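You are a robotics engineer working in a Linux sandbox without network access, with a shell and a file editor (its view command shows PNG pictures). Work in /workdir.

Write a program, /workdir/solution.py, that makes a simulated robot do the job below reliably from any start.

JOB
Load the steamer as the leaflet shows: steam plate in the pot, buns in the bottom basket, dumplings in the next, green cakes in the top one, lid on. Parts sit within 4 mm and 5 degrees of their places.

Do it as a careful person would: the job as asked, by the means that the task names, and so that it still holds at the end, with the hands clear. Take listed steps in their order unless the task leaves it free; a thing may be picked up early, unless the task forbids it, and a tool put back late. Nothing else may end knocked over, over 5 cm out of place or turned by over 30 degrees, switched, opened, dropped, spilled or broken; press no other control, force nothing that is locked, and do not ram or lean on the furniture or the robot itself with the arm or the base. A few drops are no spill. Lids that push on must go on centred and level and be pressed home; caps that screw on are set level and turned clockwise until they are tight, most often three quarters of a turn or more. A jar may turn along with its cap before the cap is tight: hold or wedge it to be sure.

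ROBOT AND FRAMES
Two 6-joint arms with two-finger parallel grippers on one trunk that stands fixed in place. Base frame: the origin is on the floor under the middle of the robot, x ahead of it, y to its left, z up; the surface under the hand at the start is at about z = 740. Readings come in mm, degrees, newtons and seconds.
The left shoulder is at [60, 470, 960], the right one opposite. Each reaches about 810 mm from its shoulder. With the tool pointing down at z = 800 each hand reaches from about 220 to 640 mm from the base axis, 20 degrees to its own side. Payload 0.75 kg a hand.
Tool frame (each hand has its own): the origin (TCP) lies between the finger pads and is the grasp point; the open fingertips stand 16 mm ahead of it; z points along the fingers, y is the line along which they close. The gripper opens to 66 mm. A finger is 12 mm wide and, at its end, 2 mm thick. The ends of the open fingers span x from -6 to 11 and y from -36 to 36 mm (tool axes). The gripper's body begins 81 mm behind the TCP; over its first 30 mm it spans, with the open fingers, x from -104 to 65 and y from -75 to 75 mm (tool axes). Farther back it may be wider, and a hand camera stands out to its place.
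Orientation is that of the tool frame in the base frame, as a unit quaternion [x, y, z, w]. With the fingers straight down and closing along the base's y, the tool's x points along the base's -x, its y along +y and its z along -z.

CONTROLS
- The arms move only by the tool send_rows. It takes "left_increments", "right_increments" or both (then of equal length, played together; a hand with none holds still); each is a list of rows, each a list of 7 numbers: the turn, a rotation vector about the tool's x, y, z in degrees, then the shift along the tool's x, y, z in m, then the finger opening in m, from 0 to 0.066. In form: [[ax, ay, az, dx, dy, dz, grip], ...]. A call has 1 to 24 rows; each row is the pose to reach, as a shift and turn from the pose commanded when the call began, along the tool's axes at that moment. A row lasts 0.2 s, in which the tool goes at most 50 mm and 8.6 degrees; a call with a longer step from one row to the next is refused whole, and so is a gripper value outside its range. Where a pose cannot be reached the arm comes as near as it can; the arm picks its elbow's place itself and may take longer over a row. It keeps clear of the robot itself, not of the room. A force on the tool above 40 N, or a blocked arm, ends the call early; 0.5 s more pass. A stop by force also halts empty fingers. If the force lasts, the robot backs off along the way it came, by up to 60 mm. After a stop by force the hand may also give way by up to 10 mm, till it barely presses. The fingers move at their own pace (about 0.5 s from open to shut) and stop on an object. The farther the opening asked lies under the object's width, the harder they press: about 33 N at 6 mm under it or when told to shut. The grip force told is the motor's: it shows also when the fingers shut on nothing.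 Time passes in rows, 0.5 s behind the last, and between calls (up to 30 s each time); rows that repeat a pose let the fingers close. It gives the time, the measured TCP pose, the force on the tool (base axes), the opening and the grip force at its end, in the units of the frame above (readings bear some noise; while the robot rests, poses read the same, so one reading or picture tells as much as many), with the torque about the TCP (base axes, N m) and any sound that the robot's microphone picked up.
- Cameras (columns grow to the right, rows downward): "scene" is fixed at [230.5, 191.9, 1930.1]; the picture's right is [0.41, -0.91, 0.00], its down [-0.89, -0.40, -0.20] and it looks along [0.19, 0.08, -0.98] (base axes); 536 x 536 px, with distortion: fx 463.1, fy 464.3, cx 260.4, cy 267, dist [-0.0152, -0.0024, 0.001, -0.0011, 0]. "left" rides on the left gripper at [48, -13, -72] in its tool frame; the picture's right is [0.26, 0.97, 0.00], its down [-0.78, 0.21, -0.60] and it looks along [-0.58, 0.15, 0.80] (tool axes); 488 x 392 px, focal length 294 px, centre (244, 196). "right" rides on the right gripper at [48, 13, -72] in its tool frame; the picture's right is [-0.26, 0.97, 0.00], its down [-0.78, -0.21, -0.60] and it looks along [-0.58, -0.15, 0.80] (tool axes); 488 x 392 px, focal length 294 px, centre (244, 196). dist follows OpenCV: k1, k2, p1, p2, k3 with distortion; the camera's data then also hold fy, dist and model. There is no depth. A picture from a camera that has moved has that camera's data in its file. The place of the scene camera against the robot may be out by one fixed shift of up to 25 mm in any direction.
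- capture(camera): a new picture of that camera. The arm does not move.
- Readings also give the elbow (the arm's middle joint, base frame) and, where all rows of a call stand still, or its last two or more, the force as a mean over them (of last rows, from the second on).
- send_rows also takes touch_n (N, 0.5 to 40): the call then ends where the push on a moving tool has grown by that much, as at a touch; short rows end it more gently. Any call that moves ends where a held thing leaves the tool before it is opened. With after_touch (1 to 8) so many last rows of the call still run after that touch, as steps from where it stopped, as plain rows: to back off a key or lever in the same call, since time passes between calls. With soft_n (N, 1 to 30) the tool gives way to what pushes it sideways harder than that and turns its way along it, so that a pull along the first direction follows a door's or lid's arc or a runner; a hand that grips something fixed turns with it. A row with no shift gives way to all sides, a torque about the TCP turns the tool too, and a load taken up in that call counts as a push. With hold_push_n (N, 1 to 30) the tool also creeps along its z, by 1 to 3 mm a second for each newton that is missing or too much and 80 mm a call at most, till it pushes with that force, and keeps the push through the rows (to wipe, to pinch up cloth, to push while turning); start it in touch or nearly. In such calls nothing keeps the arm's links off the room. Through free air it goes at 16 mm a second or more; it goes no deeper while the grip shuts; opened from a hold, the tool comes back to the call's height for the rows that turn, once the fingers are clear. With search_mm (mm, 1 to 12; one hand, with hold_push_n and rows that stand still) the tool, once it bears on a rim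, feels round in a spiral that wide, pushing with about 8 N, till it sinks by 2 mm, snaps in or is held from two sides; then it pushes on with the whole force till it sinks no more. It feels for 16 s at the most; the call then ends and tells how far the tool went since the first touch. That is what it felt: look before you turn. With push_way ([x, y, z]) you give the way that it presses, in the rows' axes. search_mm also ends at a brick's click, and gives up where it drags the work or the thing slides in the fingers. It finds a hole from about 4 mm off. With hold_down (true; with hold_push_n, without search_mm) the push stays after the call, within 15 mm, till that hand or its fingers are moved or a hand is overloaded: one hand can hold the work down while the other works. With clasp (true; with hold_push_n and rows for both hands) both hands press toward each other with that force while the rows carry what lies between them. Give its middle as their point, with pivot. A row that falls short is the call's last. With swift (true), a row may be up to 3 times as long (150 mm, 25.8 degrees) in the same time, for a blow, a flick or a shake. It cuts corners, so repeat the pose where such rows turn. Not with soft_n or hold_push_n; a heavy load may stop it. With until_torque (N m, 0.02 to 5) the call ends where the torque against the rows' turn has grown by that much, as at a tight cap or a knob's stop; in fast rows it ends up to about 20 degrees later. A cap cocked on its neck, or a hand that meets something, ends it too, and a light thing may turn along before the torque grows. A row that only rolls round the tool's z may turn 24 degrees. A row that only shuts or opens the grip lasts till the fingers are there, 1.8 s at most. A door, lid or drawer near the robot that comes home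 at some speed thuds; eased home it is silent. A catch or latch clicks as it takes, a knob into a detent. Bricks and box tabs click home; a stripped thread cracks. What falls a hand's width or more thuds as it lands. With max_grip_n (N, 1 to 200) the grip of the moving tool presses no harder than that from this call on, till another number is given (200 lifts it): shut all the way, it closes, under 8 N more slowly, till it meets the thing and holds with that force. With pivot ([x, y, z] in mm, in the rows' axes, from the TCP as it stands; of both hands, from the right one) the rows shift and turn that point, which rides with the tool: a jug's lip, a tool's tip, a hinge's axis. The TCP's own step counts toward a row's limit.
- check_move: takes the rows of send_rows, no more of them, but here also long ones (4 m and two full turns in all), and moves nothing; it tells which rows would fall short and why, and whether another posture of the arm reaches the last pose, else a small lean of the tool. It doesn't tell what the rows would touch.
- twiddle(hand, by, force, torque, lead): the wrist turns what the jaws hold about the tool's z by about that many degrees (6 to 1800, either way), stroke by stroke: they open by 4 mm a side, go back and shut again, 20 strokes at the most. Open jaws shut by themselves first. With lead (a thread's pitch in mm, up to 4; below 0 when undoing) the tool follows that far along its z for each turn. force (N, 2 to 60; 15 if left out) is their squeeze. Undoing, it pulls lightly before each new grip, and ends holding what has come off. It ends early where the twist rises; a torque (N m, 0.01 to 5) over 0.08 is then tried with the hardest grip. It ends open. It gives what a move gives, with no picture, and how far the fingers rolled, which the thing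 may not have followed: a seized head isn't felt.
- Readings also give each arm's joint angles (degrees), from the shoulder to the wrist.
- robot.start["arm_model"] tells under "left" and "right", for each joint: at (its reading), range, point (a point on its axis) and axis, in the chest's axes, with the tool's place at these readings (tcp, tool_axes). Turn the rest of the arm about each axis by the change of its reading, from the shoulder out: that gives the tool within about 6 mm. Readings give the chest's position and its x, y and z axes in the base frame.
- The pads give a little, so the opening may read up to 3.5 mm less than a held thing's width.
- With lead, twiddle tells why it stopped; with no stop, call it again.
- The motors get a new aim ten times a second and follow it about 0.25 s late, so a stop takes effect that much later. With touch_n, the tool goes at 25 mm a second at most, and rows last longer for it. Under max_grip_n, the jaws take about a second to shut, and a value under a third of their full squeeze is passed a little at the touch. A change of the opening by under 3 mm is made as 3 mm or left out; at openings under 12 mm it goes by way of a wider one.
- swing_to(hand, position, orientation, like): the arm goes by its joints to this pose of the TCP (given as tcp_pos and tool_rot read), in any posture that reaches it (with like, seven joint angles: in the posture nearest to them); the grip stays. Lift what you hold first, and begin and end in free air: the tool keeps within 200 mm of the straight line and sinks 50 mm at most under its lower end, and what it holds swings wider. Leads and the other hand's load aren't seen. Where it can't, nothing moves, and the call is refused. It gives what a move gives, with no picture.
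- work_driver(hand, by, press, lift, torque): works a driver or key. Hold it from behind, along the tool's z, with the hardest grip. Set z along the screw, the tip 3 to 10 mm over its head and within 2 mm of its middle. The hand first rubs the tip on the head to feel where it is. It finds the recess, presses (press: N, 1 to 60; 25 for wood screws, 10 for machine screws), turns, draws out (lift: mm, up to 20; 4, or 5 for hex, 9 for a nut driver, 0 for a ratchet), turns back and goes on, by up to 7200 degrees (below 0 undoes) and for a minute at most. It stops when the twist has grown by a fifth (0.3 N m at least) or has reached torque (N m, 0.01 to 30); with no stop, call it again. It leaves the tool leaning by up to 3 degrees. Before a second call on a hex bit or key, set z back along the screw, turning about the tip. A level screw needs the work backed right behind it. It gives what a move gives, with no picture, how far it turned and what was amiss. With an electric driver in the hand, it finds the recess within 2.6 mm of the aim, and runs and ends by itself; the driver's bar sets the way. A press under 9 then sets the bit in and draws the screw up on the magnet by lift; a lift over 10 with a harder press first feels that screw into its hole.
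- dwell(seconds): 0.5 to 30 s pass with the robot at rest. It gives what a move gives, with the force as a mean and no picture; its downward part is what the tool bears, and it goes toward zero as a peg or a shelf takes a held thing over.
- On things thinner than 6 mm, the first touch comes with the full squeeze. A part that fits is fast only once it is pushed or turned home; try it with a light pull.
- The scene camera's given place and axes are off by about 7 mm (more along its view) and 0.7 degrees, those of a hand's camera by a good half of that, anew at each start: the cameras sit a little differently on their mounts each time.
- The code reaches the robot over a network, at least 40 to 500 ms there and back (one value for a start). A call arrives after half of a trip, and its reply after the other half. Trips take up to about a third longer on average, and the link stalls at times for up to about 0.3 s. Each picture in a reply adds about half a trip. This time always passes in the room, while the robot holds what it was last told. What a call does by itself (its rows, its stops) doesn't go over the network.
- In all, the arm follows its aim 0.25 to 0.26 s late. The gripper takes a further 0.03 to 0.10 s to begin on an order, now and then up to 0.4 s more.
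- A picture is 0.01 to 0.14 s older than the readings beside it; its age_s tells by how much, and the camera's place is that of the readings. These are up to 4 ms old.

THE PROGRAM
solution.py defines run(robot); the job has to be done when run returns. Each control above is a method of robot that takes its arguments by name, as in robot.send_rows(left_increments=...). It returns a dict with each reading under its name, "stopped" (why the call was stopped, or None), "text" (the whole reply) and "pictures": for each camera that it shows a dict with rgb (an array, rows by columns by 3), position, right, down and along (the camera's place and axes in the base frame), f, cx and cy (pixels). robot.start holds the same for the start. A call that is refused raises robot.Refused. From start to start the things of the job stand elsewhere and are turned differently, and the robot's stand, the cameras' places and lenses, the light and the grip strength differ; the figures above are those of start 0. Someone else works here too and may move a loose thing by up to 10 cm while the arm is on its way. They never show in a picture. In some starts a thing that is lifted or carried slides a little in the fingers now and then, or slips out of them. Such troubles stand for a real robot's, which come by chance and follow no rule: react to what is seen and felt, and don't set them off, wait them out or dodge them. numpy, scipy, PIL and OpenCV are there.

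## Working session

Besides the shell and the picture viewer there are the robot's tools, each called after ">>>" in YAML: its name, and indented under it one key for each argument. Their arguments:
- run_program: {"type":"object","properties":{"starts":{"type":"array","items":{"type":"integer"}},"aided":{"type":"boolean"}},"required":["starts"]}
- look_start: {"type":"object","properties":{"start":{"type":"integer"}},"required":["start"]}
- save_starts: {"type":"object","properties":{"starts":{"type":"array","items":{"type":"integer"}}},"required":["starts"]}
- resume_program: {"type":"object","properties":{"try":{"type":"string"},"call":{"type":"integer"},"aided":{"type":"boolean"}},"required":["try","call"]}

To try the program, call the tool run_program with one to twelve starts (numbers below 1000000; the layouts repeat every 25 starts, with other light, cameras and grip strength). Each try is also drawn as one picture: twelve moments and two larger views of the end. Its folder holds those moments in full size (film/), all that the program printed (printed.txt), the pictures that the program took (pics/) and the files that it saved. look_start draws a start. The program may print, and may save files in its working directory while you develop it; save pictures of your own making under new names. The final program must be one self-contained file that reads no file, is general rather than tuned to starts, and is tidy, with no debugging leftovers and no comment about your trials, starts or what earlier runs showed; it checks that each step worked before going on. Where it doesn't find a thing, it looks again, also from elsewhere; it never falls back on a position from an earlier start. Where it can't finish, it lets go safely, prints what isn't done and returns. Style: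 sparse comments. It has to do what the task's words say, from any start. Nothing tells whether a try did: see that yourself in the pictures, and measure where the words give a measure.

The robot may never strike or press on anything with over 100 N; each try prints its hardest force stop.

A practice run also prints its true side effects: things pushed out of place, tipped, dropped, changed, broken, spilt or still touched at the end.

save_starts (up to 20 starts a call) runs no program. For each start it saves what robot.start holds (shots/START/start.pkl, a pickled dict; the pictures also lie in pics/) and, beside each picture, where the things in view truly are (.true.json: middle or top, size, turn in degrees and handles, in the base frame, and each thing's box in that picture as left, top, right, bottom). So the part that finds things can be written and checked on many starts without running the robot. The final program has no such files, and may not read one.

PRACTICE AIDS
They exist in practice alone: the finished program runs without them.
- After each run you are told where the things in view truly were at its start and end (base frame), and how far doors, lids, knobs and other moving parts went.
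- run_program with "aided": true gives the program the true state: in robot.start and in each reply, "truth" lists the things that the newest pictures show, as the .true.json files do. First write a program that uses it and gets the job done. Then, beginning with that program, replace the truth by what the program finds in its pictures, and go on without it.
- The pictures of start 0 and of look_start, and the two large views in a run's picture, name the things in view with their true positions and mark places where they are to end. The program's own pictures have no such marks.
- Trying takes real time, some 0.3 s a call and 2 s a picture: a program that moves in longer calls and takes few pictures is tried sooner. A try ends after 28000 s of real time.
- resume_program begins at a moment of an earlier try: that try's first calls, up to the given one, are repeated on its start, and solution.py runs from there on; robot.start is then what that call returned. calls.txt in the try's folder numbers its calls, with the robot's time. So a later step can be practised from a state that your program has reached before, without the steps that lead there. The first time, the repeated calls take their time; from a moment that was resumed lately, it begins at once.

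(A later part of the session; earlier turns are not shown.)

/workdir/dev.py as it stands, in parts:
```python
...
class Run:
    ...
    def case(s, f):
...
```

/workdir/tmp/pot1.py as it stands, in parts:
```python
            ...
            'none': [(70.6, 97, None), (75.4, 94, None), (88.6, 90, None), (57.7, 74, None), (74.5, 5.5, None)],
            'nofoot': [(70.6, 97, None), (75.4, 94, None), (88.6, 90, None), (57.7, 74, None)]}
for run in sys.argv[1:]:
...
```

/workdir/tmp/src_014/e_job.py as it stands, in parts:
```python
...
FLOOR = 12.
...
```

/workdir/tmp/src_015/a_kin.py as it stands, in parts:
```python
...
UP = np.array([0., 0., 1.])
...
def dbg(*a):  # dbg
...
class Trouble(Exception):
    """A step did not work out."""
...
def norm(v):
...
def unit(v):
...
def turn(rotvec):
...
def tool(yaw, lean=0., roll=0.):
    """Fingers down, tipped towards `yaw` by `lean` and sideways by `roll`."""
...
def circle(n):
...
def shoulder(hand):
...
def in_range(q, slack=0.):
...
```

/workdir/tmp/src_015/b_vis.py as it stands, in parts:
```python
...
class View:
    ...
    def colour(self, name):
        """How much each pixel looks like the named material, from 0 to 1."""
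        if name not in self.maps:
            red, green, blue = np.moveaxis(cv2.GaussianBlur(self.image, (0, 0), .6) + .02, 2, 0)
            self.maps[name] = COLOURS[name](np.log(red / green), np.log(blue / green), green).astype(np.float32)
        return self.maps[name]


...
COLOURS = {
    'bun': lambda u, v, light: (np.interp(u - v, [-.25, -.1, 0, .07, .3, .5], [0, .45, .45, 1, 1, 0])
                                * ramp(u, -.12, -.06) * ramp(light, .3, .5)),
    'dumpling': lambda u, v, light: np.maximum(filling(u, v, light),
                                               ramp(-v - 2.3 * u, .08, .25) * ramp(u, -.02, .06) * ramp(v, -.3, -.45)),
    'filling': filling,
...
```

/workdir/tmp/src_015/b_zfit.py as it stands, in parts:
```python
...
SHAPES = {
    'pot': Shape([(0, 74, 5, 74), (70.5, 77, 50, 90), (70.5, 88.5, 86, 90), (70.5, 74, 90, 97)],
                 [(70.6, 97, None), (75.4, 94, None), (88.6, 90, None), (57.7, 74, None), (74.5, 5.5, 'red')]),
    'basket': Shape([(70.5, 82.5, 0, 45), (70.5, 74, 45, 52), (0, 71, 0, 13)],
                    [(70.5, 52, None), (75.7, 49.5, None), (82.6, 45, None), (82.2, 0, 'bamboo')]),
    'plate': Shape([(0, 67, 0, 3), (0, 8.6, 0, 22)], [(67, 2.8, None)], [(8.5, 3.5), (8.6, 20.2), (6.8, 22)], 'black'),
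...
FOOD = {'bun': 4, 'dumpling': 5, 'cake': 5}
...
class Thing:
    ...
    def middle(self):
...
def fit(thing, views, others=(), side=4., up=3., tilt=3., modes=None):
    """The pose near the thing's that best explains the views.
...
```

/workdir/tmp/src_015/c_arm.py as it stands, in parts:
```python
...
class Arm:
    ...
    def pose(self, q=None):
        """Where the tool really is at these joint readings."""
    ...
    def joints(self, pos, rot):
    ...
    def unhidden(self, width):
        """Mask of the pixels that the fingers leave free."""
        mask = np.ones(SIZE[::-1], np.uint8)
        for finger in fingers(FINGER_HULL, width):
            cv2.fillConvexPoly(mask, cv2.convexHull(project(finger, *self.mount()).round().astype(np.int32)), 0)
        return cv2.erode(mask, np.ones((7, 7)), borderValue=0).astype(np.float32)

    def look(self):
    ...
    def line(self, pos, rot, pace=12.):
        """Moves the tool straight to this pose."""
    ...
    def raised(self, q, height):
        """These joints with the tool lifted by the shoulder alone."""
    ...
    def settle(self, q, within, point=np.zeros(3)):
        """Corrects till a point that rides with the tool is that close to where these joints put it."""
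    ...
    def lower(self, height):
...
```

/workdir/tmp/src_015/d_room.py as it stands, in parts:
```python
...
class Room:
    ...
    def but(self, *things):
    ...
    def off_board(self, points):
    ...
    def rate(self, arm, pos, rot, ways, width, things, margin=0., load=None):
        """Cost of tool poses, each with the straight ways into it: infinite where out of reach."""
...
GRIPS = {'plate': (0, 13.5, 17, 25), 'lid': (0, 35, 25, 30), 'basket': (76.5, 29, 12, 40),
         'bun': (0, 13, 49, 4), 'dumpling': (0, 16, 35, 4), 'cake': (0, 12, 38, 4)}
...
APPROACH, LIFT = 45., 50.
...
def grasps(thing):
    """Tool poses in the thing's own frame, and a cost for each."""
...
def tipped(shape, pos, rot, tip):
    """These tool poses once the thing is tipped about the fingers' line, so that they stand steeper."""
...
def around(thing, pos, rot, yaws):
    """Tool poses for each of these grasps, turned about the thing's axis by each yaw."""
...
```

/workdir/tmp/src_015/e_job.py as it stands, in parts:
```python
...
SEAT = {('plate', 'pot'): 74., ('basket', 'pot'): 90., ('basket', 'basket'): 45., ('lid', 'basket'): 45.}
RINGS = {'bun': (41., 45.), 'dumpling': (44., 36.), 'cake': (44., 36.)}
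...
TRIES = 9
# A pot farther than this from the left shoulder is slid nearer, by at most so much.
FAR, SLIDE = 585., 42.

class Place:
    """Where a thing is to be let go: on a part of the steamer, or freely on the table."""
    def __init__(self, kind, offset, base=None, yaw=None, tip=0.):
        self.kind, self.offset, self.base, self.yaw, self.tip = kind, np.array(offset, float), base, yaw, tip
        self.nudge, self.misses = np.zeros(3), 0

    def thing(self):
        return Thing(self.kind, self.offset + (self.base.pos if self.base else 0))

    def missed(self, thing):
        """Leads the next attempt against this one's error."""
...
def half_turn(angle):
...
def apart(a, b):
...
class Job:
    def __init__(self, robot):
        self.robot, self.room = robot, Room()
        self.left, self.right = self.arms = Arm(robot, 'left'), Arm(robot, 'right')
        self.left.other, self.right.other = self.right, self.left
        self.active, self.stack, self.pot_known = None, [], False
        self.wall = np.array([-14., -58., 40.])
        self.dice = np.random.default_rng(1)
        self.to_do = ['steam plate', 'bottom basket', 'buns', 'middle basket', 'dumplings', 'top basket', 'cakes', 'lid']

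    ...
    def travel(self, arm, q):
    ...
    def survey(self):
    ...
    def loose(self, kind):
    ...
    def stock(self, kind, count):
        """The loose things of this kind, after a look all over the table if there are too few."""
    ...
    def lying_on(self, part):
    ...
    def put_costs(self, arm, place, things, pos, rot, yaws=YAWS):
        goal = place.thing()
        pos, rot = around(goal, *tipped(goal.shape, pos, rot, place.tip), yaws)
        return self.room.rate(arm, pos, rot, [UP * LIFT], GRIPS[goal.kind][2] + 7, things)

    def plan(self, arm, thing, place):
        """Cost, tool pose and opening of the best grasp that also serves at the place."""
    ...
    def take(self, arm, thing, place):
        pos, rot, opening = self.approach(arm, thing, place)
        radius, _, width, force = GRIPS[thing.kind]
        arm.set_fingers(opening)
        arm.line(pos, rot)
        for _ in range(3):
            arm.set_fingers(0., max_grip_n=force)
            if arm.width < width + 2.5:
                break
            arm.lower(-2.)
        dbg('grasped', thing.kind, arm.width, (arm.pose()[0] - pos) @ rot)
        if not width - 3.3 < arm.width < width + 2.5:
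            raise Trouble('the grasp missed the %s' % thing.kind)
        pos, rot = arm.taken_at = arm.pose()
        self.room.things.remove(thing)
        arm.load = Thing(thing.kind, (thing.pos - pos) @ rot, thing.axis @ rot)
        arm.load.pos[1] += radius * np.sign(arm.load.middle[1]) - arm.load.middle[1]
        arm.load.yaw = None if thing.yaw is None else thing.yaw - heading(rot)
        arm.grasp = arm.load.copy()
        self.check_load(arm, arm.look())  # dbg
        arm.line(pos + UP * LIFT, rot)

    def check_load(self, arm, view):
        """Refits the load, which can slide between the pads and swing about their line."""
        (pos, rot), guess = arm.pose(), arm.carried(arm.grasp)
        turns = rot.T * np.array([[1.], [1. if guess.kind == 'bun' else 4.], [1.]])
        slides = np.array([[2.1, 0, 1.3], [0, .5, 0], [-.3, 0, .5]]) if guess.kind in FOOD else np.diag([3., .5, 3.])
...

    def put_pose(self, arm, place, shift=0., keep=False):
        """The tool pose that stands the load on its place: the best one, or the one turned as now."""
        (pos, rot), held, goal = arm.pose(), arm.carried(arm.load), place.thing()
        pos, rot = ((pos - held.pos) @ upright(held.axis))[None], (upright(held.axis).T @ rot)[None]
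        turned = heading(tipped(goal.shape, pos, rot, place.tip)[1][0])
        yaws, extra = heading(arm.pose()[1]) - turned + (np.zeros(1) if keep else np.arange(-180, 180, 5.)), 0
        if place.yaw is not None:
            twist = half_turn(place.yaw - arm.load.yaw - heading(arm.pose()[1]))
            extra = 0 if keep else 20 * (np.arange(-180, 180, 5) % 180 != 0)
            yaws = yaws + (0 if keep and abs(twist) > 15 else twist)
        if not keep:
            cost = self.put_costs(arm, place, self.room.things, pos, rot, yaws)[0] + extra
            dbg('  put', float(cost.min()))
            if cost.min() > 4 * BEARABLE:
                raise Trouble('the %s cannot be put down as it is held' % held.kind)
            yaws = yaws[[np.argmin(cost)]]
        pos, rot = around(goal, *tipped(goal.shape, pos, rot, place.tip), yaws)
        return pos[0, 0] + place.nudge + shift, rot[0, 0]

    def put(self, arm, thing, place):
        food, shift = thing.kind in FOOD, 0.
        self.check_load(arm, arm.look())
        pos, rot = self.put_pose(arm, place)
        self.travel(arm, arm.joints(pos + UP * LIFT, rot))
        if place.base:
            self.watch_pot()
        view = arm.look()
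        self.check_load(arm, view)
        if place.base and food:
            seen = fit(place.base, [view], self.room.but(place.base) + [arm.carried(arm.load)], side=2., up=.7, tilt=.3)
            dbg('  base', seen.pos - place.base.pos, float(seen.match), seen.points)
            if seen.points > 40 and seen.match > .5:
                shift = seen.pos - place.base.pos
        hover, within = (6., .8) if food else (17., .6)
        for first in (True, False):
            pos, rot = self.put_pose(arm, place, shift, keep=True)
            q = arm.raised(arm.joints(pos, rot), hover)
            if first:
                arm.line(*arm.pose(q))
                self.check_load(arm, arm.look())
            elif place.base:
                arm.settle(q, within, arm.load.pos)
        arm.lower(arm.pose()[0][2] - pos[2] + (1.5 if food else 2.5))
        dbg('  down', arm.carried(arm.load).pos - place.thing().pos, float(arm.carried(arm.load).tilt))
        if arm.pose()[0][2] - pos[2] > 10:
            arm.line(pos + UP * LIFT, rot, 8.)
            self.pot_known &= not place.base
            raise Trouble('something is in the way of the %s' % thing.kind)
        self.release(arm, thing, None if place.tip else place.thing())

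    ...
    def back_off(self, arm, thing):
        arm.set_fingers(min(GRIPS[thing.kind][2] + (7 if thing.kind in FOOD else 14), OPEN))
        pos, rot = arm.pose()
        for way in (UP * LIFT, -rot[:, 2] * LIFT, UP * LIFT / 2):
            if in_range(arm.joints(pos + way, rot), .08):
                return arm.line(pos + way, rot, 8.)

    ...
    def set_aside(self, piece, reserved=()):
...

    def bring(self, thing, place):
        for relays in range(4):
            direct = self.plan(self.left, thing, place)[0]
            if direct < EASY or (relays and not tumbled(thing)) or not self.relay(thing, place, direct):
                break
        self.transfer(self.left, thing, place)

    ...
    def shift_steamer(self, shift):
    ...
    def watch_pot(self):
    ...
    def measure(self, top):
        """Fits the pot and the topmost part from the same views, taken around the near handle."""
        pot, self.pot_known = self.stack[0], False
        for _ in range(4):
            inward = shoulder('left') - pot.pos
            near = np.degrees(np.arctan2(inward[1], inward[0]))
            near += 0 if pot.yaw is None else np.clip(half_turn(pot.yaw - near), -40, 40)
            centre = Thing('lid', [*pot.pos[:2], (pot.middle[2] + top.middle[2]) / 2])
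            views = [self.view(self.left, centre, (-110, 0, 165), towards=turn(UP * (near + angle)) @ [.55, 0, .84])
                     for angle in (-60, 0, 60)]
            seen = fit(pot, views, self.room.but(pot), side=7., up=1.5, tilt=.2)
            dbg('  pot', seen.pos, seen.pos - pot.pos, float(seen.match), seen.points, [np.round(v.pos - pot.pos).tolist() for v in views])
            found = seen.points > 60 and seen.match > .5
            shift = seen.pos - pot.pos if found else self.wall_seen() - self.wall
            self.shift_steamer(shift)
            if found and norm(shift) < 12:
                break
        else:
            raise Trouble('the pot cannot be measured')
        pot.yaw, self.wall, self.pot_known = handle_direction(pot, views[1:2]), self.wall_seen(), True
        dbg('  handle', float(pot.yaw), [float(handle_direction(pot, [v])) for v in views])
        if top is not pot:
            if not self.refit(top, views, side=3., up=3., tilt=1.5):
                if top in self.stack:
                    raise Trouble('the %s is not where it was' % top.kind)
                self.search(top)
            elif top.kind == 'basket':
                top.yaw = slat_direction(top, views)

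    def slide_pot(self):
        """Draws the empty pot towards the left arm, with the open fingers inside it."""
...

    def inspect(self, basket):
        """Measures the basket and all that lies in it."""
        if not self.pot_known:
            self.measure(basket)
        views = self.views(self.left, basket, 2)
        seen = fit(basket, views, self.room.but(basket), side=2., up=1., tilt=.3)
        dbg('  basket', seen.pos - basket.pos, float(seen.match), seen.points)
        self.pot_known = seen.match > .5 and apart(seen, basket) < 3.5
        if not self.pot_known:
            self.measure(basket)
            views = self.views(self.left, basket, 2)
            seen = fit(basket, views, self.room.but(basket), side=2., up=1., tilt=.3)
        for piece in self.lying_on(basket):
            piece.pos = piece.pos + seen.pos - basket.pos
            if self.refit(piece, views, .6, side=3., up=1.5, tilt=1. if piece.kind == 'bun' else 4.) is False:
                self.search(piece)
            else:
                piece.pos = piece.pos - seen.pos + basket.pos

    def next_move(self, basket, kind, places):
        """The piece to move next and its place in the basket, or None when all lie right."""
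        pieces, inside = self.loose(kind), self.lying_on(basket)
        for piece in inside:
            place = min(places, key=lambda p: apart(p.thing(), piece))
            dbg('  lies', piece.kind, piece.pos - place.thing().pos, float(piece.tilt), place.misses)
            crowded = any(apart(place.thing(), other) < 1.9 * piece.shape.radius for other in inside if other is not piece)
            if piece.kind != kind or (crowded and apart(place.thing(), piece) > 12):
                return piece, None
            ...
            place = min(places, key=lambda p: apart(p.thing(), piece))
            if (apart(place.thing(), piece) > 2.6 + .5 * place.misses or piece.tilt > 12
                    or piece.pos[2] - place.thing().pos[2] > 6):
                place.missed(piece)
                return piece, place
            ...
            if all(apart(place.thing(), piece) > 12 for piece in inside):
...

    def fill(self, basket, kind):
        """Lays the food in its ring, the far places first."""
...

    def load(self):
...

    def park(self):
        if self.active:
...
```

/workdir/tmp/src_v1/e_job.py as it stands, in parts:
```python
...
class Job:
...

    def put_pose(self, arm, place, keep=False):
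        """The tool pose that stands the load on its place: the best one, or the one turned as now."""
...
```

```bash
cd /workdir; python3 - <<'E'
import re
def sub(path, old, new, count=1):
    s = open(path).read()
    assert s.count(old) >= 1, (path, old)
    assert count != 1 or s.count(old) == 1, (path, old, s.count(old))
    open(path, 'w').write(s.replace(old, new))
V, Z, A, D, J = ['src/%s.py' % n for n in ('b_vis', 'b_zfit', 'c_arm', 'd_room', 'e_job')]
sub(V, """            self.maps[name] = COLOURS[name](np.log(red / green), np.log(blue / green), green).astype(np.float32)
""", """            self.maps = dict(list(self.maps.items())[-1:])
            self.maps[name] = COLOURS[name](np.log(red / green), np.log(blue / green), green).astype(np.float32)
""")
sub(A, "borderValue=0).astype(np.float32)", "borderValue=0)")
sub(Z, ", (57.7, 74, None), (74.5, 5.5, 'red')]", ", (57.7, 74, None)]")

sub(J, """        self.nudge, self.misses = np.zeros(3), 0

    def thing(self):
        return Thing(self.kind, self.offset + (self.base.pos if self.base else 0))
""", """        self.nudge, self.lean, self.misses = np.zeros(3), 0., 0

    def thing(self):
        return Thing(self.kind, self.offset + (self.base.pos if self.base else 0))

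    def poses(self, pos, rot, yaws):
        \"\"\"Tool poses for these grasps and yaws. Food may lean towards the left arm on the edge of its foot.\"\"\"
        goal = self.thing()
        edge = unit((shoulder('left') - goal.pos) * [1, 1, 0]) * .8 * goal.shape.radius
        spin = turn(unit(np.cross(UP, edge)) * self.lean)
        return around(Thing(self.kind, goal.pos + edge - spin @ edge, spin @ UP), *tipped(goal.shape, pos, rot, self.tip), yaws)
""")
sub(J, """        goal = place.thing()
        pos, rot = around(goal, *tipped(goal.shape, pos, rot, place.tip), yaws)
        return self.room.rate(arm, pos, rot, [UP * LIFT], GRIPS[goal.kind][2] + 7, things)
""", """        return self.room.rate(arm, *place.poses(pos, rot, yaws), [UP * LIFT], GRIPS[place.kind][2] + 6, things)

    def choose_lean(self, piece, place):
        (pos, rot, cost), totals = grasps(place.thing()), {}
        for place.lean in (0., 4., 8., 12.):
            totals[place.lean] = (self.put_costs(self.left, place, self.room.but(piece), pos, rot).min(1) + cost).min()
        place.lean = min(totals, key=lambda lean: totals[lean] + lean / 2)
        dbg('  lean', place.lean, np.array(list(totals.values())))
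""")
sub(J, """        self.check_load(arm, arm.look())  # dbg
        arm.line(pos + UP * LIFT, rot)
""", """        arm.line(pos + UP * LIFT, rot)
        self.check_load(arm, arm.look())
        if radius:
            # A basket swings about the pinched spot as the pads close on its wall.
            arm.load.yaw += np.degrees((arm.load.middle - arm.grasp.middle)[0] / arm.grasp.middle[1])
""")
sub(J, """    def put_pose(self, arm, place, shift=0., keep=False):""", """    def put_pose(self, arm, place, keep=False):""")
sub(J, """        pos, rot = around(goal, *tipped(goal.shape, pos, rot, place.tip), yaws)
        return pos[0, 0] + place.nudge + shift, rot[0, 0]
""", """        pos, rot = place.poses(pos, rot, yaws)
        return pos[0, 0] + place.nudge, rot[0, 0]
""")
sub(J, """            extra = 0 if keep else 20 * (np.arange(-180, 180, 5) % 180 != 0)
""", """            extra = 0 if keep else 20 * (np.arange(-180, 180, 5) % 180 != 0) + abs(np.arange(-180, 180, 5) + twist) / 30
""")
s = open(J).read()
a, b = s.index("    def put(self, arm, thing, place):"), s.index("        dbg('  down'")
s = s[:a] + '''    def put(self, arm, thing, place):
        pos, rot = self.put_pose(arm, place)
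        self.travel(arm, arm.joints(pos + UP * LIFT, rot))
        if place.base:
            self.watch_pot()
        self.check_load(arm, arm.look())
        hover, within, press = (5., .7, 1.) if thing.kind in FOOD else (17., .6, 2.5)
        arm.line(*arm.pose(arm.raised(arm.joints(*self.put_pose(arm, place, keep=True)), hover)))
        if thing.kind != 'cake':  # a cake's outline is unsure this close to the floor
            self.check_load(arm, arm.look())
        pos, rot = self.put_pose(arm, place, keep=True)
        if place.base:
            arm.settle(arm.raised(arm.joints(pos, rot), hover), within, arm.load.pos)
        arm.lower(arm.pose()[0][2] - pos[2] + press)
''' + s[b:]
open(J, 'w').write(s)
sub(J, "(7 if thing.kind in FOOD else 14)", "(6 if thing.kind in FOOD else 14)")
sub(J, """    def bring(self, thing, place):
""", """    def bring(self, thing, place):
        if thing.kind in FOOD:
            self.choose_lean(thing, place)
""")
sub(J, """            seen = fit(pot, views, self.room.but(pot), side=7., up=1.5, tilt=.2)
""", """            seen = max((fit(pot, views, self.room.but(pot), side, 1.5, .2) for side in (2., 7.)), key=worth)
""")
sub(J, "seen.points > 60 and seen.match > .5", "seen.points > 45 and seen.match > .5")
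E
grep -n "def slide_pot" src/e_job.py; python3 - <<'E'
import numpy as np
# sign check: tool frame x->-X, y->+Y, z->-Z ; centre at tool y=+76.5 (world +Y), moved dx=+1 (world -X) => CCW turn seen from above
print('expected +0.75 for centre at +y, dx=+1; s0 = pinch at +y of the thing => centre at -y => -0.75')
E
```

```text
569:    def slide_pot(self):
expected +0.75 for centre at +y, dx=+1; s0 = pinch at +y of the thing => centre at -y => -0.75
```

```bash
cd /workdir; python3 - <<'E'
J = 'src/e_job.py'
s = open(J).read()
a, b = s.index("    def slide_pot(self):"), s.index("    def inspect(self, basket):")
s = s[:a] + '''    def slide_pot(self):
        """Brings a far pot a little nearer to the left arm."""
        pot = self.stack[0]
        spots = pot.pos + np.vstack([circle(72) * SLIDE * k for k in (0, .5, .75, 1)])
        room = np.min([norm((spots - t.pos)[:, :2]) - t.shape.radius - 18 * (t.kind in FOOD) for t in self.room.but(pot)]
                      + [self.room.off_board(spots) + 6], axis=0) - pot.shape.radius
        far = norm((spots - shoulder('left'))[:, :2]) + 3 * np.maximum(-room, 0)
        goal, lag = spots[np.argmin(far)], 3.
        dbg('SLIDE', goal - pot.pos, float(far[0]), float(far.min()))
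        if far[0] > FAR and far.min() < far[0] - 15:
            for _ in range(2):
                way = (goal - pot.pos) * [1, 1, 0]
                if 6 < norm(way) < SLIDE + 1 and abs(lag) < 22:
                    self.draw(pot, way + unit(way) * lag)
                    lag += (goal - pot.pos) @ unit(way) - 2

    def draw(self, pot, way):
        """Draws the empty pot along with the open fingers inside it."""
        arm = self.left
        for lean in (12, 24, 36):
            rot = tool(np.degrees(np.arctan2(-way[1], -way[0])), lean)
            touch = pot.pos + unit(way) * (44 - lean / 3) + UP * 81 - rot[:, 2] * 16
            clear = touch - unit(way) * 14
            if in_range(arm.joints(np.array([clear + UP * LIFT, touch + way]), rot), -.1).all():
                self.travel(arm, arm.joints(clear + UP * LIFT, rot))
                self.watch_pot()
                arm.line(clear, rot)
                self.shift_steamer(way)
                try:
                    arm.line(touch + way, rot, 5.)
                    dbg('  slid', way, arm.pose()[0] - touch)
                finally:
                    self.pot_known = self.may_slide = False
                    arm.line(arm.pose()[0] - unit(way) * 12, rot)
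                    arm.line(arm.pose()[0] + UP * LIFT, rot)
                return self.measure(pot)

    # ------------------------------------------------------------ the leaflet's steps

    def sits(self, part, place, slack):
        """Whether the part is in its place, to a fine tolerance that each step of slack widens."""
        pot = self.stack[0]
        off = max(apart(part, place.base), apart(part, pot) - max(apart(place.base, pot) - 1.5, 0))
        twist = 0 if place.yaw is None else abs(half_turn(part.yaw - pot.yaw))
        dbg('SEATED', part.kind, part.pos - place.thing().pos, 'pot', (part.pos - pot.pos)[:2], float(part.tilt), float(twist))
        return (off < 2.4 + .4 * slack and twist < 2.8 + .5 * slack
                and abs(part.pos[2] - place.thing().pos[2]) < 3 + .3 * slack and part.tilt < 1.5 + .3 * slack)

    def seat(self, place, part=None):
        """Sets a part on the steamer, if need be again, till it is measured to sit in its place."""
        pot, kind, base = self.stack[0], place.kind, place.base
        for _ in range(TRIES):
            try:
                if not self.pot_known:
                    self.measure(part if part in self.room.things and apart(part, pot) < 40 else self.stack[-1])
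                if self.may_slide:
                    self.slide_pot()
                    self.may_slide = False
                to_axis = (pot.pos - base.pos) * [1, 1, 0]
                place.offset = UP * SEAT[kind, base.kind] + to_axis / max(norm(to_axis), 1)
                place.yaw = pot.yaw if kind == 'basket' else None
                if part not in self.room.things:
                    if not (self.stock(kind, 1) or self.stock(kind, 1)):
                        break
                    part = min(self.loose(kind), key=lambda t: apart(t, pot))
                if apart(part, pot) > 40:
                    for piece in self.lying_on(part):
                        self.set_aside(piece)
                self.bring(part, place)
                self.measure(part)
                if self.sits(part, place, min(place.misses, 3)):
                    self.room.things = self.room.but(*set(self.lying_on(base)) - set(self.lying_on(part)))
                    self.stack.append(part)
                    return part
                place.missed(part)
            except Trouble as trouble:
                print('trying again:', trouble)
        raise Trouble('the %s could not be seated' % kind)

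''' + s[b:]
a, b = s.index("    def fill(self, basket, kind):"), s.index("    def park(self):")
s = s[:a] + '''    def fill(self, seat, kind):
        """Lays the food in its ring in the top basket, the far places first."""
        pot, basket, (radius, first) = self.stack[0], self.stack[-1], RINGS[kind]
        places, ahead = [Place(kind, UP, basket) for _ in range(FOOD[kind])], half_turn(pot.yaw)
        for attempt in range(2 * TRIES + len(places)):
            try:
                if attempt:
                    self.inspect(basket)
                    self.keep_seated(basket, seat)
                yaw = ahead + (half_turn(pot.yaw - ahead) + half_turn(basket.yaw - ahead)) / 2 + first
                for place, way in zip(places, circle(len(places)) @ turn(UP * yaw).T):
                    place.offset = way * radius + UP * FLOOR + (pot.pos - basket.pos) * [.5, .5, 0]
                if all(len(self.stock(kind, len(places))) < len(places) for _ in range(2)):
                    break
                move = self.next_move(basket, kind, places)
                if move:
                    self.bring(*move) if move[1] else self.set_aside(move[0])
                    continue
                self.measure(basket)
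                if self.sits(basket, seat, 4):
                    return
            except Trouble as trouble:
                print('trying again:', trouble)
        raise Trouble('the %ss could not be laid in their places' % kind)

    def keep_seated(self, basket, seat):
        """Seats a basket again, with all that is in it, if it has been nudged off its place."""
        if not self.sits(basket, seat, 4):
            self.stack.pop()
            try:
                self.seat(seat, basket)
            finally:
                self.stack += [basket] * (basket not in self.stack)
            self.inspect(basket)

    def load(self):
        self.survey()
        base = self.stack[0]
        self.seat(Place('plate', UP, base))
        self.to_do.pop(0)
        for kind in FOOD:
            place = Place('basket', UP, base)
            base = self.seat(place)
            self.to_do.pop(0)
            self.fill(place, kind)
            self.to_do.pop(0)
        self.seat(Place('lid', UP, base))
        self.to_do.pop(0)

''' + s[b:]
s = s.replace("        self.active, self.stack, self.pot_known = None, [], False\n", "        self.active, self.stack, self.pot_known, self.may_slide = None, [], False, True\n")
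s = s.replace("FAR, SLIDE = 585., 42.", "FAR, SLIDE = 580., 44.")
old = s[s.index("            if (apart(place.thing(), piece) > 2.6"):s.index("                place.missed(piece)")]
s = s.replace(old, '''            off = apart(place.thing(), piece)
            if (off > 3.7 or piece.tilt > 12 or piece.pos[2] - place.thing().pos[2] > 6
                    or (off > 2.7 + .4 * place.misses and self.plan(self.left, piece, place)[0] < 15 * off)):
''')
open(J, 'w').write(s)
E
sed -n '/def inspect/,/def fill/p' src/e_job.py
```

```text
    def inspect(self, basket):
        """Measures the basket and all that lies in it."""
        if not self.pot_known:
            self.measure(basket)
        views = self.views(self.left, basket, 2)
        seen = fit(basket, views, self.room.but(basket), side=2., up=1., tilt=.3)
        dbg('  basket', seen.pos - basket.pos, float(seen.match), seen.points)
        self.pot_known = seen.match > .5 and apart(seen, basket) < 3.5
        if not self.pot_known:
            self.measure(basket)
            views = self.views(self.left, basket, 2)
            seen = fit(basket, views, self.room.but(basket), side=2., up=1., tilt=.3)
        for piece in self.lying_on(basket):
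            piece.pos = piece.pos + seen.pos - basket.pos
            if self.refit(piece, views, .6, side=3., up=1.5, tilt=1. if piece.kind == 'bun' else 4.) is False:
                self.search(piece)
            else:
                piece.pos = piece.pos - seen.pos + basket.pos

    def next_move(self, basket, kind, places):
        """The piece to move next and its place in the basket, or None when all lie right."""
        pieces, inside = self.loose(kind), self.lying_on(basket)
        for piece in inside:
            place = min(places, key=lambda p: apart(p.thing(), piece))
            dbg('  lies', piece.kind, piece.pos - place.thing().pos, float(piece.tilt), place.misses)
            crowded = any(apart(place.thing(), other) < 1.9 * piece.shape.radius for other in inside if other is not piece)
            if piece.kind != kind or (crowded and apart(place.thing(), piece) > 12):
                return piece, None
        for piece in sorted(inside, key=lambda t: -min(apart(p.thing(), t) for p in places)):
            place = min(places, key=lambda p: apart(p.thing(), piece))
            off = apart(place.thing(), piece)
            if (off > 3.7 or piece.tilt > 12 or piece.pos[2] - place.thing().pos[2] > 6
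                    or (off > 2.7 + .4 * place.misses and self.plan(self.left, piece, place)[0] < 15 * off)):
                place.missed(piece)
                return piece, place
        for place in sorted(places, key=lambda p: -norm(p.thing().pos - shoulder('left'))):
            if all(apart(place.thing(), piece) > 12 for piece in inside):
                return min([t for t in pieces if t not in inside], key=lambda t: norm(t.pos - shoulder('left'))), place

    def fill(self, seat, kind):
```

```bash
cd /workdir; sed -i 's/max(apart(place.base, pot) - 1.5, 0)/max(apart(place.base, pot) - 2, 0)/' src/e_job.py; cat > tmp/axis.py <<'E'
import sys; sys.path.insert(0,'/workdir')
import dev
from dev import *
for run in sys.argv[1:]:
    R = Run(run); F = [f for f in R.fits if f['by'].startswith('refit<measure') and f['guess'][0] == 'basket']
    print('==', run, len(F))
    for f in F[:9]:
        g, views, others, k, out = R.case(f)
        pot = [o for o in others if o.kind == 'pot'][0]
        p = fit(pot, views, [o for o in others if o is not pot] + [out], 2., 1.5, .2)
        T = [t for v in views for t in R.log[v.index][2].get('truth') or []]
        tp = [t for t in T if 'pot' in t['name']]; tb = [t for t in T if 'basket' in t['name'] and norm(t['centre'] - out.middle) < 25]
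        if not tp or not tb: continue
        true = np.array(tb[0]['centre'][:2]) - tp[0]['centre'][:2]
        d = out.middle - p.pos - UP * 90; plain = d[:2]; ax = (d - out.axis * d[2] / out.axis[2])[:2]
        print('%4d h%3.0f true' % (f['call'], d[2]), true, 'tilt', tb[0]['tilt'], '| plain err', plain - true, '| axis err', ax - true, '| axis', out.axis[:2] * 57.3, flush=True)
E
python3 tmp/axis.py runs/015_start{10,2,23} > tmp/o1.txt & python3 tmp/axis.py runs/015_start{5,8,14} > tmp/o2.txt; wait; cat tmp/o1.txt tmp/o2.txt
```

```text
== runs/015_start10 13
 244 h 28 true [2. 0.] tilt 0 | plain err [-2.31  0.77] | axis err [-2.02  0.83] | axis [-0.58 -0.13]
 272 h 28 true [1. 0.] tilt 0 | plain err [-1.75  0.25] | axis err [-1.49  0.32] | axis [-0.54 -0.14]
 301 h 28 true [ 2. -1.] tilt 0 | plain err [-2.36  0.34] | axis err [-2.04  0.41] | axis [-0.65 -0.15]
 412 h 28 true [2. 1.] tilt 0 | plain err [-2.2   0.38] | axis err [-1.96  0.47] | axis [-0.48 -0.19]
 444 h 73 true [ 2. -1.] tilt 0 | plain err [-2.99  0.85] | axis err [-2.2   1.07] | axis [-0.61 -0.18]
 476 h 74 true [ 2. -1.] tilt 0 | plain err [-2.95  1.01] | axis err [-2.07  1.2 ] | axis [-0.69 -0.15]
 648 h 73 true [ 2. -1.] tilt 0 | plain err [-2.74  1.03] | axis err [-1.86  1.06] | axis [-0.68 -0.03]
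 680 h119 true [ 3. -1.] tilt 0 | plain err [-2.73  1.05] | axis err [-0.96  1.33] | axis [-0.85 -0.14]
 807 h121 true [10. -6.] tilt 4 | plain err [-3.74  1.73] | axis err [-5.99  3.29] | axis [ 1.06 -0.73]
== runs/015_start2 6
 172 h 27 true [-1.  0.] tilt 0 | plain err [1.5  0.79] | axis err [1.24 0.77] | axis [0.54 0.04]
 338 h 27 true [-1.  0.] tilt 0 | plain err [1.4  0.56] | axis err [1.03 0.52] | axis [0.77 0.08]
 375 h 73 true [-2.  0.] tilt 0 | plain err [1.47 1.1 ] | axis err [0.97 1.02] | axis [0.39 0.06]
 536 h 72 true [-2.  0.] tilt 0 | plain err [1.69 0.95] | axis err [1.05 0.93] | axis [0.51 0.02]
 568 h118 true [-3.  1.] tilt 0 | plain err [1.81 0.94] | axis err [1.15 0.95] | axis [ 0.32 -0.  ]
 788 h118 true [-3.  1.] tilt 0 | plain err [1.85 0.91] | axis err [1.01 1.  ] | axis [ 0.41 -0.04]
== runs/015_start23 4
 250 h 27 true [-1. -2.] tilt 0 | plain err [-0.66 -0.18] | axis err [-0.62 -0.14] | axis [-0.1 -0.1]
 409 h 27 true [0. 1.] tilt 0 | plain err [-1.75  0.73] | axis err [-1.69  0.8 ] | axis [-0.15 -0.15]
 440 h 27 true [ 2. -1.] tilt 0 | plain err [-1.06  0.65] | axis err [-0.92  0.74] | axis [-0.28 -0.18]
 553 h 28 true [ 2. -1.] tilt 0 | plain err [-1.17  0.42] | axis err [-1.09  0.54] | axis [-0.18 -0.23]
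== runs/015_start5 10
 202 h 27 true [ 2. -1.] tilt 0 | plain err [-1.69 -0.48] | axis err [-1.6  -0.45] | axis [-0.2  -0.06]
 362 h 27 true [2. 1.] tilt 0 | plain err [-1.31  0.59] | axis err [-1.23  0.67] | axis [-0.17 -0.17]
 445 h 28 true [2. 1.] tilt 0 | plain err [-1.76  0.92] | axis err [-1.71  0.93] | axis [-0.12 -0.01]
 473 h 73 true [ 2. -2.] tilt 0 | plain err [-1.24  0.76] | axis err [-0.97  0.76] | axis [-0.22 -0.  ]
 656 h 73 true [1. 0.] tilt 0 | plain err [-1.69  0.46] | axis err [-1.42  0.61] | axis [-0.21 -0.12]
 685 h 73 true [0. 0.] tilt 0 | plain err [-1.6   1.08] | axis err [-1.32  1.15] | axis [-0.22 -0.05]
 910 h 73 true [0. 0.] tilt 0 | plain err [-1.51  0.99] | axis err [-1.34  1.07] | axis [-0.13 -0.06]
 942 h119 true [ 1. -1.] tilt 0 | plain err [-2.58  0.2 ] | axis err [-1.72  0.34] | axis [-0.42 -0.07]
1186 h118 true [-3.  0.] tilt 0 | plain err [-1.48  0.51] | axis err [-0.86  0.68] | axis [-0.3  -0.08]
== runs/015_start8 9
 221 h 27 true [0. 0.] tilt 0 | plain err [-0.16 -0.58] | axis err [-0.12 -0.44] | axis [-0.08 -0.3 ]
 387 h 27 true [0. 0.] tilt 0 | plain err [-0.18 -0.62] | axis err [-0.19 -0.48] | axis [ 0.01 -0.29]
 417 h 73 true [1. 1.] tilt 0 | plain err [-1.19 -1.5 ] | axis err [-0.92 -1.44] | axis [-0.22 -0.05]
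 444 h 73 true [1. 1.] tilt 0 | plain err [-0.46 -0.67] | axis err [-0.07 -0.3 ] | axis [-0.31 -0.28]
 472 h 73 true [1. 0.] tilt 0 | plain err [-1.1  -0.44] | axis err [-0.75 -0.04] | axis [-0.28 -0.31]
 632 h 73 true [1. 0.] tilt 0 | plain err [-1.13 -0.4 ] | axis err [-0.96  0.24] | axis [-0.14 -0.5 ]
 665 h118 true [ 2. -1.] tilt 0 | plain err [-0.33 -0.6 ] | axis err [ 0.53 -0.4 ] | axis [-0.42 -0.1 ]
 697 h118 true [1. 2.] tilt 0 | plain err [-1.28 -1.32] | axis err [-0.76 -1.05] | axis [-0.25 -0.13]
1096 h119 true [0. 1.] tilt 0 | plain err [-0.61 -0.75] | axis err [-0.25 -0.14] | axis [-0.18 -0.29]
== runs/015_start14 2
 202 h 27 true [0. 0.] tilt 0 | plain err [0.12 0.47] | axis err [-0.04  0.45] | axis [0.33 0.03]
 310 h 27 true [0. 0.] tilt 0 | plain err [-0.01  0.51] | axis err [-0.23  0.51] | axis [ 0.47 -0.01]
```

```bash
cd /workdir; cat > tmp/axis2.py <<'E'
import sys; sys.path.insert(0,'/workdir')
import dev
from dev import *
for run in sys.argv[1:]:
    R = Run(run); F = [f for f in R.fits if f['by'].startswith('refit<measure') and f['guess'][0] == 'basket']
    E = [f for f in R.fits if f['by'].startswith('measure') and f['guess'][0] == 'pot' and f['call'] < F[0]['call'] and not any(o[0] == 'basket' and o[1][2] > 800 for o in f['others'])]
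    print('==', run)
    for f in E:
        g, views, others, k, out = R.case(f); e = fit(g, views, others, 3., 1.5, 1.5); print('  empty', e.pos, e.axis[:2] * 57.3, 'plain', out.pos)
    for f in F[:8]:
        g, views, others, k, out = R.case(f)
        pot = [o for o in others if o.kind == 'pot'][0]; rest = [o for o in others if o is not pot] + [out]
        T = [t for v in views for t in R.log[v.index][2].get('truth') or []]
        tp = [t for t in T if 'pot' in t['name']]; tb = [t for t in T if 'basket' in t['name'] and norm(t['centre'] - out.middle) < 25]
        if not tp or not tb: continue
        true = np.array(tb[0]['centre'][:2]) - tp[0]['centre'][:2]; s = '%4d' % f['call']
        for name, ax, up in (('plain', UP, 1.5), ('empty', e.axis, 1.5), ('basket', out.axis, 1.5), ('b,z', out.axis, .1)):
            guess = Thing('pot', pot.pos, ax)
            if up < 1:
                h = (out.pos - pot.pos)[2]; guess.pos = pot.pos + UP * (h - 45 * round(h / 45))
            p = fit(guess, views, rest, 2., up, .05)
            d = out.middle - p.pos; s += ' | %s %s z%.1f' % (name, (d - ax * d[2] / ax[2])[:2] - true, ((out.pos - p.pos)[2] + 22) % 45 - 22)
        print(s, flush=True)
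E
python3 tmp/axis2.py runs/015_start{10,2,23} > tmp/o1.txt & python3 tmp/axis2.py runs/015_start{5,8,14} > tmp/o2.txt; wait; cat tmp/o1.txt tmp/o2.txt
```

```text
== runs/015_start10
  empty [611.42 142.59 742.56] [-0.96 -0.13] plain [611.34 142.39 742.57]
  empty [590.29 173.38 741.31] [-1.53  2.37] plain [593.15 164.5  742.39]
  empty [593.19 164.78 742.47] [-0.94 -0.19] plain [593.16 164.57 742.43]
  empty [592.69 164.63 742.56] [-0.7  -0.11] plain [592.9  164.42 742.44]
 244 | plain [-0.61  0.51] z2.4 | empty [-0.37  0.55] z2.3 | basket [-0.44  0.59] z2.4 | b,z [-0.05  0.55] z0.0
 272 | plain [-0.01 -0.11] z2.4 | empty [ 0.2  -0.03] z2.4 | basket [0.16 0.01] z2.5 | b,z [0.6  0.04] z0.0
 301 | plain [-0.67  0.1 ] z2.6 | empty [-0.46  0.08] z2.4 | basket [-0.53  0.12] z2.6 | b,z [-0.03  0.21] z0.0
 412 | plain [-0.46  0.08] z2.6 | empty [-0.22  0.19] z2.4 | basket [-0.31  0.2 ] z2.6 | b,z [0.04 0.03] z0.0
 444 | plain [-1.33  0.6 ] z2.5 | empty [-0.53  0.75] z2.3 | basket [-0.65  0.79] z2.5 | b,z [-0.29  0.65] z0.0
 476 | plain [-1.29  0.7 ] z2.7 | empty [-0.47  0.85] z2.8 | basket [-0.51  0.95] z2.9 | b,z [-0.11  0.77] z0.0
 648 | plain [-1.03  0.7 ] z2.9 | empty [-0.24  0.85] z2.6 | basket [-0.25  0.74] z2.7 | b,z [0.13 0.54] z0.0
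 680 | plain [-1.03  0.84] z3.8 | empty [0.33 0.99] z3.4 | basket [0.64 1.08] z3.2 | b,z [0.8  0.84] z0.0
== runs/015_start2
  empty [570.45 307.09 739.02] [ 0.45 -0.02] plain [570.26 306.89 739.08]
  empty [570.33 307.07 738.92] [ 0.48 -0.02] plain [570.21 306.86 738.95]
 172 | plain [0.64 0.32] z1.2 | empty [0.52 0.35] z1.2 | basket [0.52 0.36] z1.2 | b,z [0.74 0.28] z0.0
 338 | plain [0.54 0.16] z1.3 | empty [0.33 0.11] z1.5 | basket [0.23 0.07] z1.5 | b,z [0.57 0.13] z0.0
 375 | plain [0.66 0.68] z1.7 | empty [0.14 0.67] z1.8 | basket [0.23 0.58] z1.7 | b,z [0.52 0.52] z0.0
 536 | plain [0.85 0.45] z1.3 | empty [0.28 0.54] z1.6 | basket [0.25 0.49] z1.5 | b,z [0.37 0.34] z0.0
 568 | plain [0.95 0.53] z1.7 | empty [0.03 0.59] z1.9 | basket [0.31 0.55] z1.8 | b,z [0.6  0.49] z0.0
 788 | plain [1.05 0.55] z1.3 | empty [0.08 0.62] z1.6 | basket [0.22 0.63] z1.6 | b,z [0.37 0.56] z0.0
== runs/015_start23
  empty [621.87 244.77 741.75] [-0.5  -0.27] plain [621.7  244.64 741.78]
  empty [603.15 276.57 742.59] [-1.17  1.03] plain [606.39 265.43 741.74]
  empty [606.61 265.52 741.62] [-0.61 -0.24] plain [606.44 265.51 741.62]
  empty [606.46 265.1  742.06] [-0.55  0.  ] plain [606.19 265.27 742.04]
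 250 | plain [0.1  0.09] z1.2 | empty [0.34 0.07] z0.9 | basket [0.15 0.14] z1.4 | b,z [0.38 0.02] z0.0
 409 | plain [-1.01  1.04] z1.3 | empty [-0.74  1.04] z1.1 | basket [-0.92  1.14] z1.2 | b,z [-0.68  1.05] z0.0
 440 | plain [-0.25  0.89] z1.5 | empty [-0.06  0.92] z1.2 | basket [-0.18  0.98] z1.5 | b,z [0.14 0.99] z0.0
 553 | plain [-0.42  0.73] z2.0 | empty [-0.19  0.75] z1.8 | basket [-0.35  0.79] z2.0 | b,z [-0.07  0.75] z0.0
== runs/015_start5
  empty [620.69 189.53 740.99] [-0.51  0.01] plain [620.44 189.6  741.07]
  empty [597.42 219.97 741.18] [0.82 0.48] plain [604.64 211.4  741.18]
  empty [604.51 211.24 741.12] [-0.33 -0.09] plain [604.53 211.19 741.1 ]
  empty [604.34 211.28 741.24] [-0.22 -0.05] plain [604.54 211.3  741.2 ]
 202 | plain [-0.83 -0.45] z1.6 | empty [-0.74 -0.41] z1.5 | basket [-0.74 -0.44] z1.6 | b,z [-0.47 -0.46] z0.0
 362 | plain [-0.37  0.64] z1.5 | empty [-0.28  0.66] z1.4 | basket [-0.3  0.7] z1.4 | b,z [-0.05  0.54] z0.0
 445 | plain [-0.89  0.95] z1.8 | empty [-0.79  0.99] z1.7 | basket [-0.84  1.04] z1.8 | b,z [-0.59  0.8 ] z0.0
 473 | plain [-0.31  0.76] z2.0 | empty [-0.04  0.79] z1.8 | basket [-0.03  0.82] z1.8 | b,z [0.12 0.7 ] z0.0
 656 | plain [-0.77  0.54] z1.8 | empty [-0.53  0.55] z1.8 | basket [-0.54  0.63] z1.8 | b,z [-0.29  0.57] z0.0
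 685 | plain [-0.7   1.06] z2.5 | empty [-0.43  1.14] z2.3 | basket [-0.43  1.2 ] z2.5 | b,z [-0.    1.07] z0.0
 910 | plain [-0.59  0.99] z2.2 | empty [-0.33  1.06] z2.2 | basket [-0.45  1.12] z2.3 | b,z [-0.13  0.93] z0.0
 942 | plain [-1.59  0.15] z2.5 | empty [-1.21  0.26] z2.7 | basket [-0.88  0.37] z2.7 | b,z [-0.33  0.21] z0.0
== runs/015_start8
  empty [617.37 237.88 741.28] [-0.25 -0.41] plain [617.25 237.87 741.27]
  empty [594.52 267.25 740.92] [2.39 0.02] plain [601.58 259.43 741.19]
  empty [601.68 259.29 741.05] [-0.23 -0.35] plain [601.67 259.33 741.04]
  empty [601.63 259.47 741.19] [-0.23 -0.46] plain [601.64 259.39 741.14]
 221 | plain [ 0.44 -0.1 ] z1.2 | empty [0.46 0.06] z1.3 | basket [ 0.46 -0.04] z1.3 | b,z [ 0.65 -0.01] z0.0
 387 | plain [ 0.37 -0.15] z1.1 | empty [0.45 0.03] z1.0 | basket [ 0.35 -0.04] z1.2 | b,z [ 0.57 -0.15] z0.0
 417 | plain [-0.63 -1.04] z1.9 | empty [-0.32 -0.49] z1.9 | basket [-0.36 -1.  ] z1.8 | b,z [-0.09 -1.12] z0.0
 444 | plain [ 0.02 -0.24] z1.9 | empty [0.34 0.35] z2.0 | basket [0.43 0.13] z1.9 | b,z [ 0.7  -0.05] z0.0
 472 | plain [-0.55 -0.02] z2.4 | empty [-0.31  0.62] z2.4 | basket [-0.26  0.41] z2.4 | b,z [0.05 0.17] z0.0
 632 | plain [-0.55  0.11] z1.9 | empty [-0.32  0.57] z1.8 | basket [-0.42  0.69] z1.9 | b,z [-0.23  0.53] z0.0
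 665 | plain [ 0.2  -0.16] z2.5 | empty [0.67 0.79] z2.5 | basket [1.07 0.03] z2.3 | b,z [ 1.27 -0.17] z0.0
 697 | plain [-0.71 -0.84] z2.3 | empty [-0.3   0.06] z2.5 | basket [-0.21 -0.57] z2.3 | b,z [ 0.12 -0.79] z0.0
== runs/015_start14
  empty [513.14 203.31 739.54] [ 0.08 -0.13] plain [513.03 203.1  739.53]
  empty [513.09 203.16 739.65] [ 0.06 -0.04] plain [512.97 202.98 739.65]
 202 | plain [0.02 0.19] z0.8 | empty [0.04 0.14] z0.7 | basket [-0.06  0.19] z0.8 | b,z [0.09 0.11] z0.0
 310 | plain [-0.1   0.22] z1.2 | empty [-0.14  0.26] z1.2 | basket [-0.25  0.23] z1.4 | b,z [-0.01  0.1 ] z0.0
```

```bash
cd /workdir; cat > tmp/pot2.py <<'E'
import sys; sys.path.insert(0,'/workdir')
import dev
from dev import *
base = list(SHAPES['pot'].edges)
for run in sys.argv[1:]:
    R = Run(run); F = [f for f in R.fits if f['by'].startswith('refit<measure') and f['guess'][0] == 'basket']
    E = [f for f in R.fits if f['by'].startswith('measure') and f['guess'][0] == 'pot' and f['call'] < F[0]['call'] and not any(o[0] == 'basket' and o[1][2] > 800 for o in f['others'])]
    ec = R.case(E[-1]); cases = [R.case(f) for f in (F[0], F[len(F) // 3], F[min(7, len(F) - 1)])]
    for edge in ((88.6, 90), (88.6, 89), (88.6, 88), (88.2, 90), (88.2, 89), (87.8, 90)):
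        SHAPES['pot'].edges = base[:2] + [edge + (None,)] + base[3:]
        g, views, others, k, out = ec; e = fit(g, views, others, 2., 1.5, 1.); s = '%s %s empty z%.1f m%.2f %s' % (run[9:], edge, e.pos[2], e.match, e.axis[:2] * 57.3)
        for g, views, others, k, out in cases:
            p = fit(e, views, [o for o in others if o.kind != 'pot'] + [out], 2., 1.5, .02)
            s += ' | %s m%.2f dz%.1f' % (p.pos - e.pos, p.match, ((out.pos - p.pos)[2] + 22) % 45 - 22)
        print(s, flush=True)
E
python3 tmp/pot2.py runs/015_start{10,2} > tmp/o1.txt & python3 tmp/pot2.py runs/015_start{5,8} > tmp/o2.txt; wait; cat tmp/o1.txt tmp/o2.txt
```

```text
start10 (88.6, 90) empty z742.6 m0.82 [-0.71 -0.1 ] | [ 0.1  -0.28 -0.36] m0.77 dz0.3 | [ 0.22 -0.35 -0.63] m0.79 dz0.6 | [ 0.45 -0.18 -0.42] m0.74 dz0.7
start10 (88.6, 89) empty z742.8 m0.76 [-0.74 -0.06] | [ 0.17 -0.42 -0.02] m0.76 dz-0.3 | [ 0.3  -0.38 -0.53] m0.78 dz0.3 | [ 0.39 -0.41 -0.57] m0.76 dz0.5
start10 (88.6, 88) empty z742.8 m0.80 [-0.56 -0.18] | [ 0.37 -0.31 -0.68] m0.82 dz0.4 | [ 0.42 -0.35 -0.54] m0.81 dz0.3 | [ 0.42 -0.38 -0.3 ] m0.77 dz0.3
start10 (88.2, 90) empty z742.7 m0.77 [-0.82 -0.03] | [ 0.1  -0.12 -1.41] m0.78 dz1.2 | [ 0.12 -0.21 -1.02] m0.78 dz0.9 | [ 0.23 -0.18 -0.53] m0.77 dz0.6
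start10 (88.2, 89) empty z743.0 m0.73 [-0.86  0.05] | [ 0.15 -0.1  -0.95] m0.78 dz0.4 | [ 0.17 -0.15 -0.9 ] m0.80 dz0.5 | [ 0.27 -0.15 -0.3 ] m0.75 dz0.1
start10 (87.8, 90) empty z743.0 m0.72 [-0.9   0.04] | [-0.16 -0.08 -1.37] m0.77 dz0.9 | [-0.11 -0.03 -1.34] m0.79 dz0.9 | [ 0.02 -0.1  -0.65] m0.76 dz0.5
start2 (88.6, 90) empty z738.9 m0.84 [ 0.49 -0.01] | [-0.05 -0.07 -0.47] m0.77 dz0.7 | [-0.04 -0.29 -0.44] m0.79 dz0.9 | [-0.12 -0.01 -0.14] m0.82 dz0.6
start2 (88.6, 89) empty z739.3 m0.82 [0.38 0.01] | [ 0.02 -0.12 -0.1 ] m0.77 dz-0.1 | [ 0.06 -0.33 -0.18] m0.81 dz0.2 | [-0.08 -0.05  0.21] m0.82 dz-0.1
start2 (88.6, 88) empty z739.1 m0.83 [ 0.49 -0.21] | [ 0.09 -0.14  0.33] m0.78 dz-0.3 | [ 0.06 -0.41  0.23] m0.80 dz0.0 | [-0.12 -0.17  0.51] m0.82 dz-0.2
start2 (88.2, 90) empty z739.1 m0.83 [0.37 0.03] | [-0.22  0.06 -0.86] m0.76 dz0.9 | [-0.18 -0.22 -0.9 ] m0.78 dz1.1 | [-0.39 -0.02 -0.51] m0.82 dz0.8
start2 (88.2, 89) empty z739.4 m0.81 [0.28 0.04] | [-0.14 -0.05 -0.55] m0.76 dz0.3 | [-0.17 -0.29 -0.59] m0.78 dz0.5 | [-0.42 -0.05 -0.26] m0.82 dz0.2
start2 (87.8, 90) empty z739.2 m0.80 [0.22 0.16] | [-0.42  0.09 -1.03] m0.70 dz0.9 | [-0.51 -0.22 -0.86] m0.77 dz1.0 | [-0.77 -0.05 -0.68] m0.79 dz0.8
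start5 (88.6, 90) empty z741.2 m0.85 [-0.23 -0.05] | [ 0.31 -0.18 -0.86] m0.83 dz1.0 | [ 0.46  0.13 -0.25] m0.80 dz0.8 | [ 0.49 -0.06 -0.31] m0.79 dz0.9
start5 (88.6, 89) empty z741.6 m0.85 [-0.32 -0.05] | [ 0.3  -0.18 -0.48] m0.83 dz0.3 | [ 0.49  0.13 -0.09] m0.80 dz0.3 | [ 0.6  -0.01 -0.26] m0.79 dz0.5
start5 (88.6, 88) empty z741.4 m0.86 [-0.11 -0.16] | [ 0.27 -0.2   0.04] m0.83 dz-0.1 | [0.5  0.03 0.18] m0.81 dz0.2 | [ 0.63 -0.03 -0.09] m0.81 dz0.5
start5 (88.2, 90) empty z741.4 m0.84 [-0.42  0.  ] | [ 0.04 -0.15 -0.89] m0.82 dz0.8 | [ 0.35  0.27 -0.63] m0.83 dz1.0 | [ 0.35  0.06 -0.8 ] m0.80 dz1.2
start5 (88.2, 89) empty z741.7 m0.77 [-0.46  0.07] | [ 0.06 -0.1  -0.46] m0.83 dz0.1 | [ 0.41  0.23 -0.47] m0.83 dz0.5 | [ 0.34  0.02 -0.21] m0.80 dz0.3
start5 (87.8, 90) empty z741.6 m0.77 [-0.54  0.04] | [-0.22 -0.09 -0.98] m0.79 dz0.8 | [ 0.11  0.38 -0.97] m0.84 dz1.2 | [ 0.09  0.17 -0.8 ] m0.80 dz1.0
start8 (88.6, 90) empty z741.2 m0.85 [-0.23 -0.47] | [ 0.23  0.08 -0.6 ] m0.82 dz0.8 | [ 0.19  0.08 -0.6 ] m0.82 dz0.8 | [ 0.13 -0.11 -0.44] m0.82 dz1.0
start8 (88.6, 89) empty z741.6 m0.79 [-0.32 -0.32] | [ 0.29 -0.   -0.2 ] m0.84 dz0.0 | [ 0.21  0.01 -0.26] m0.82 dz0.1 | [ 0.16 -0.22 -0.13] m0.82 dz0.3
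start8 (88.6, 88) empty z741.4 m0.80 [-0.16 -0.61] | [0.28 0.07 0.3 ] m0.83 dz-0.3 | [ 0.19 -0.02  0.21] m0.82 dz-0.2 | [ 0.15 -0.26  0.07] m0.82 dz0.3
start8 (88.2, 90) empty z741.3 m0.84 [-0.4  -0.41] | [-0.05  0.18 -0.73] m0.84 dz0.8 | [-0.1   0.12 -0.85] m0.81 dz0.9 | [-0.25 -0.02 -0.25] m0.83 dz0.7
start8 (88.2, 89) empty z741.7 m0.78 [-0.46 -0.31] | [ 0.07  0.13 -0.55] m0.84 dz0.3 | [-0.02  0.12 -0.47] m0.83 dz0.2 | [-0.07 -0.11 -0.28] m0.85 dz0.3
start8 (87.8, 90) empty z741.4 m0.78 [-0.58 -0.31] | [-0.25  0.29 -0.97] m0.81 dz0.9 | [-0.38  0.14 -1.16] m0.79 dz1.1 | [-0.52 -0.04 -0.51] m0.85 dz0.8
```

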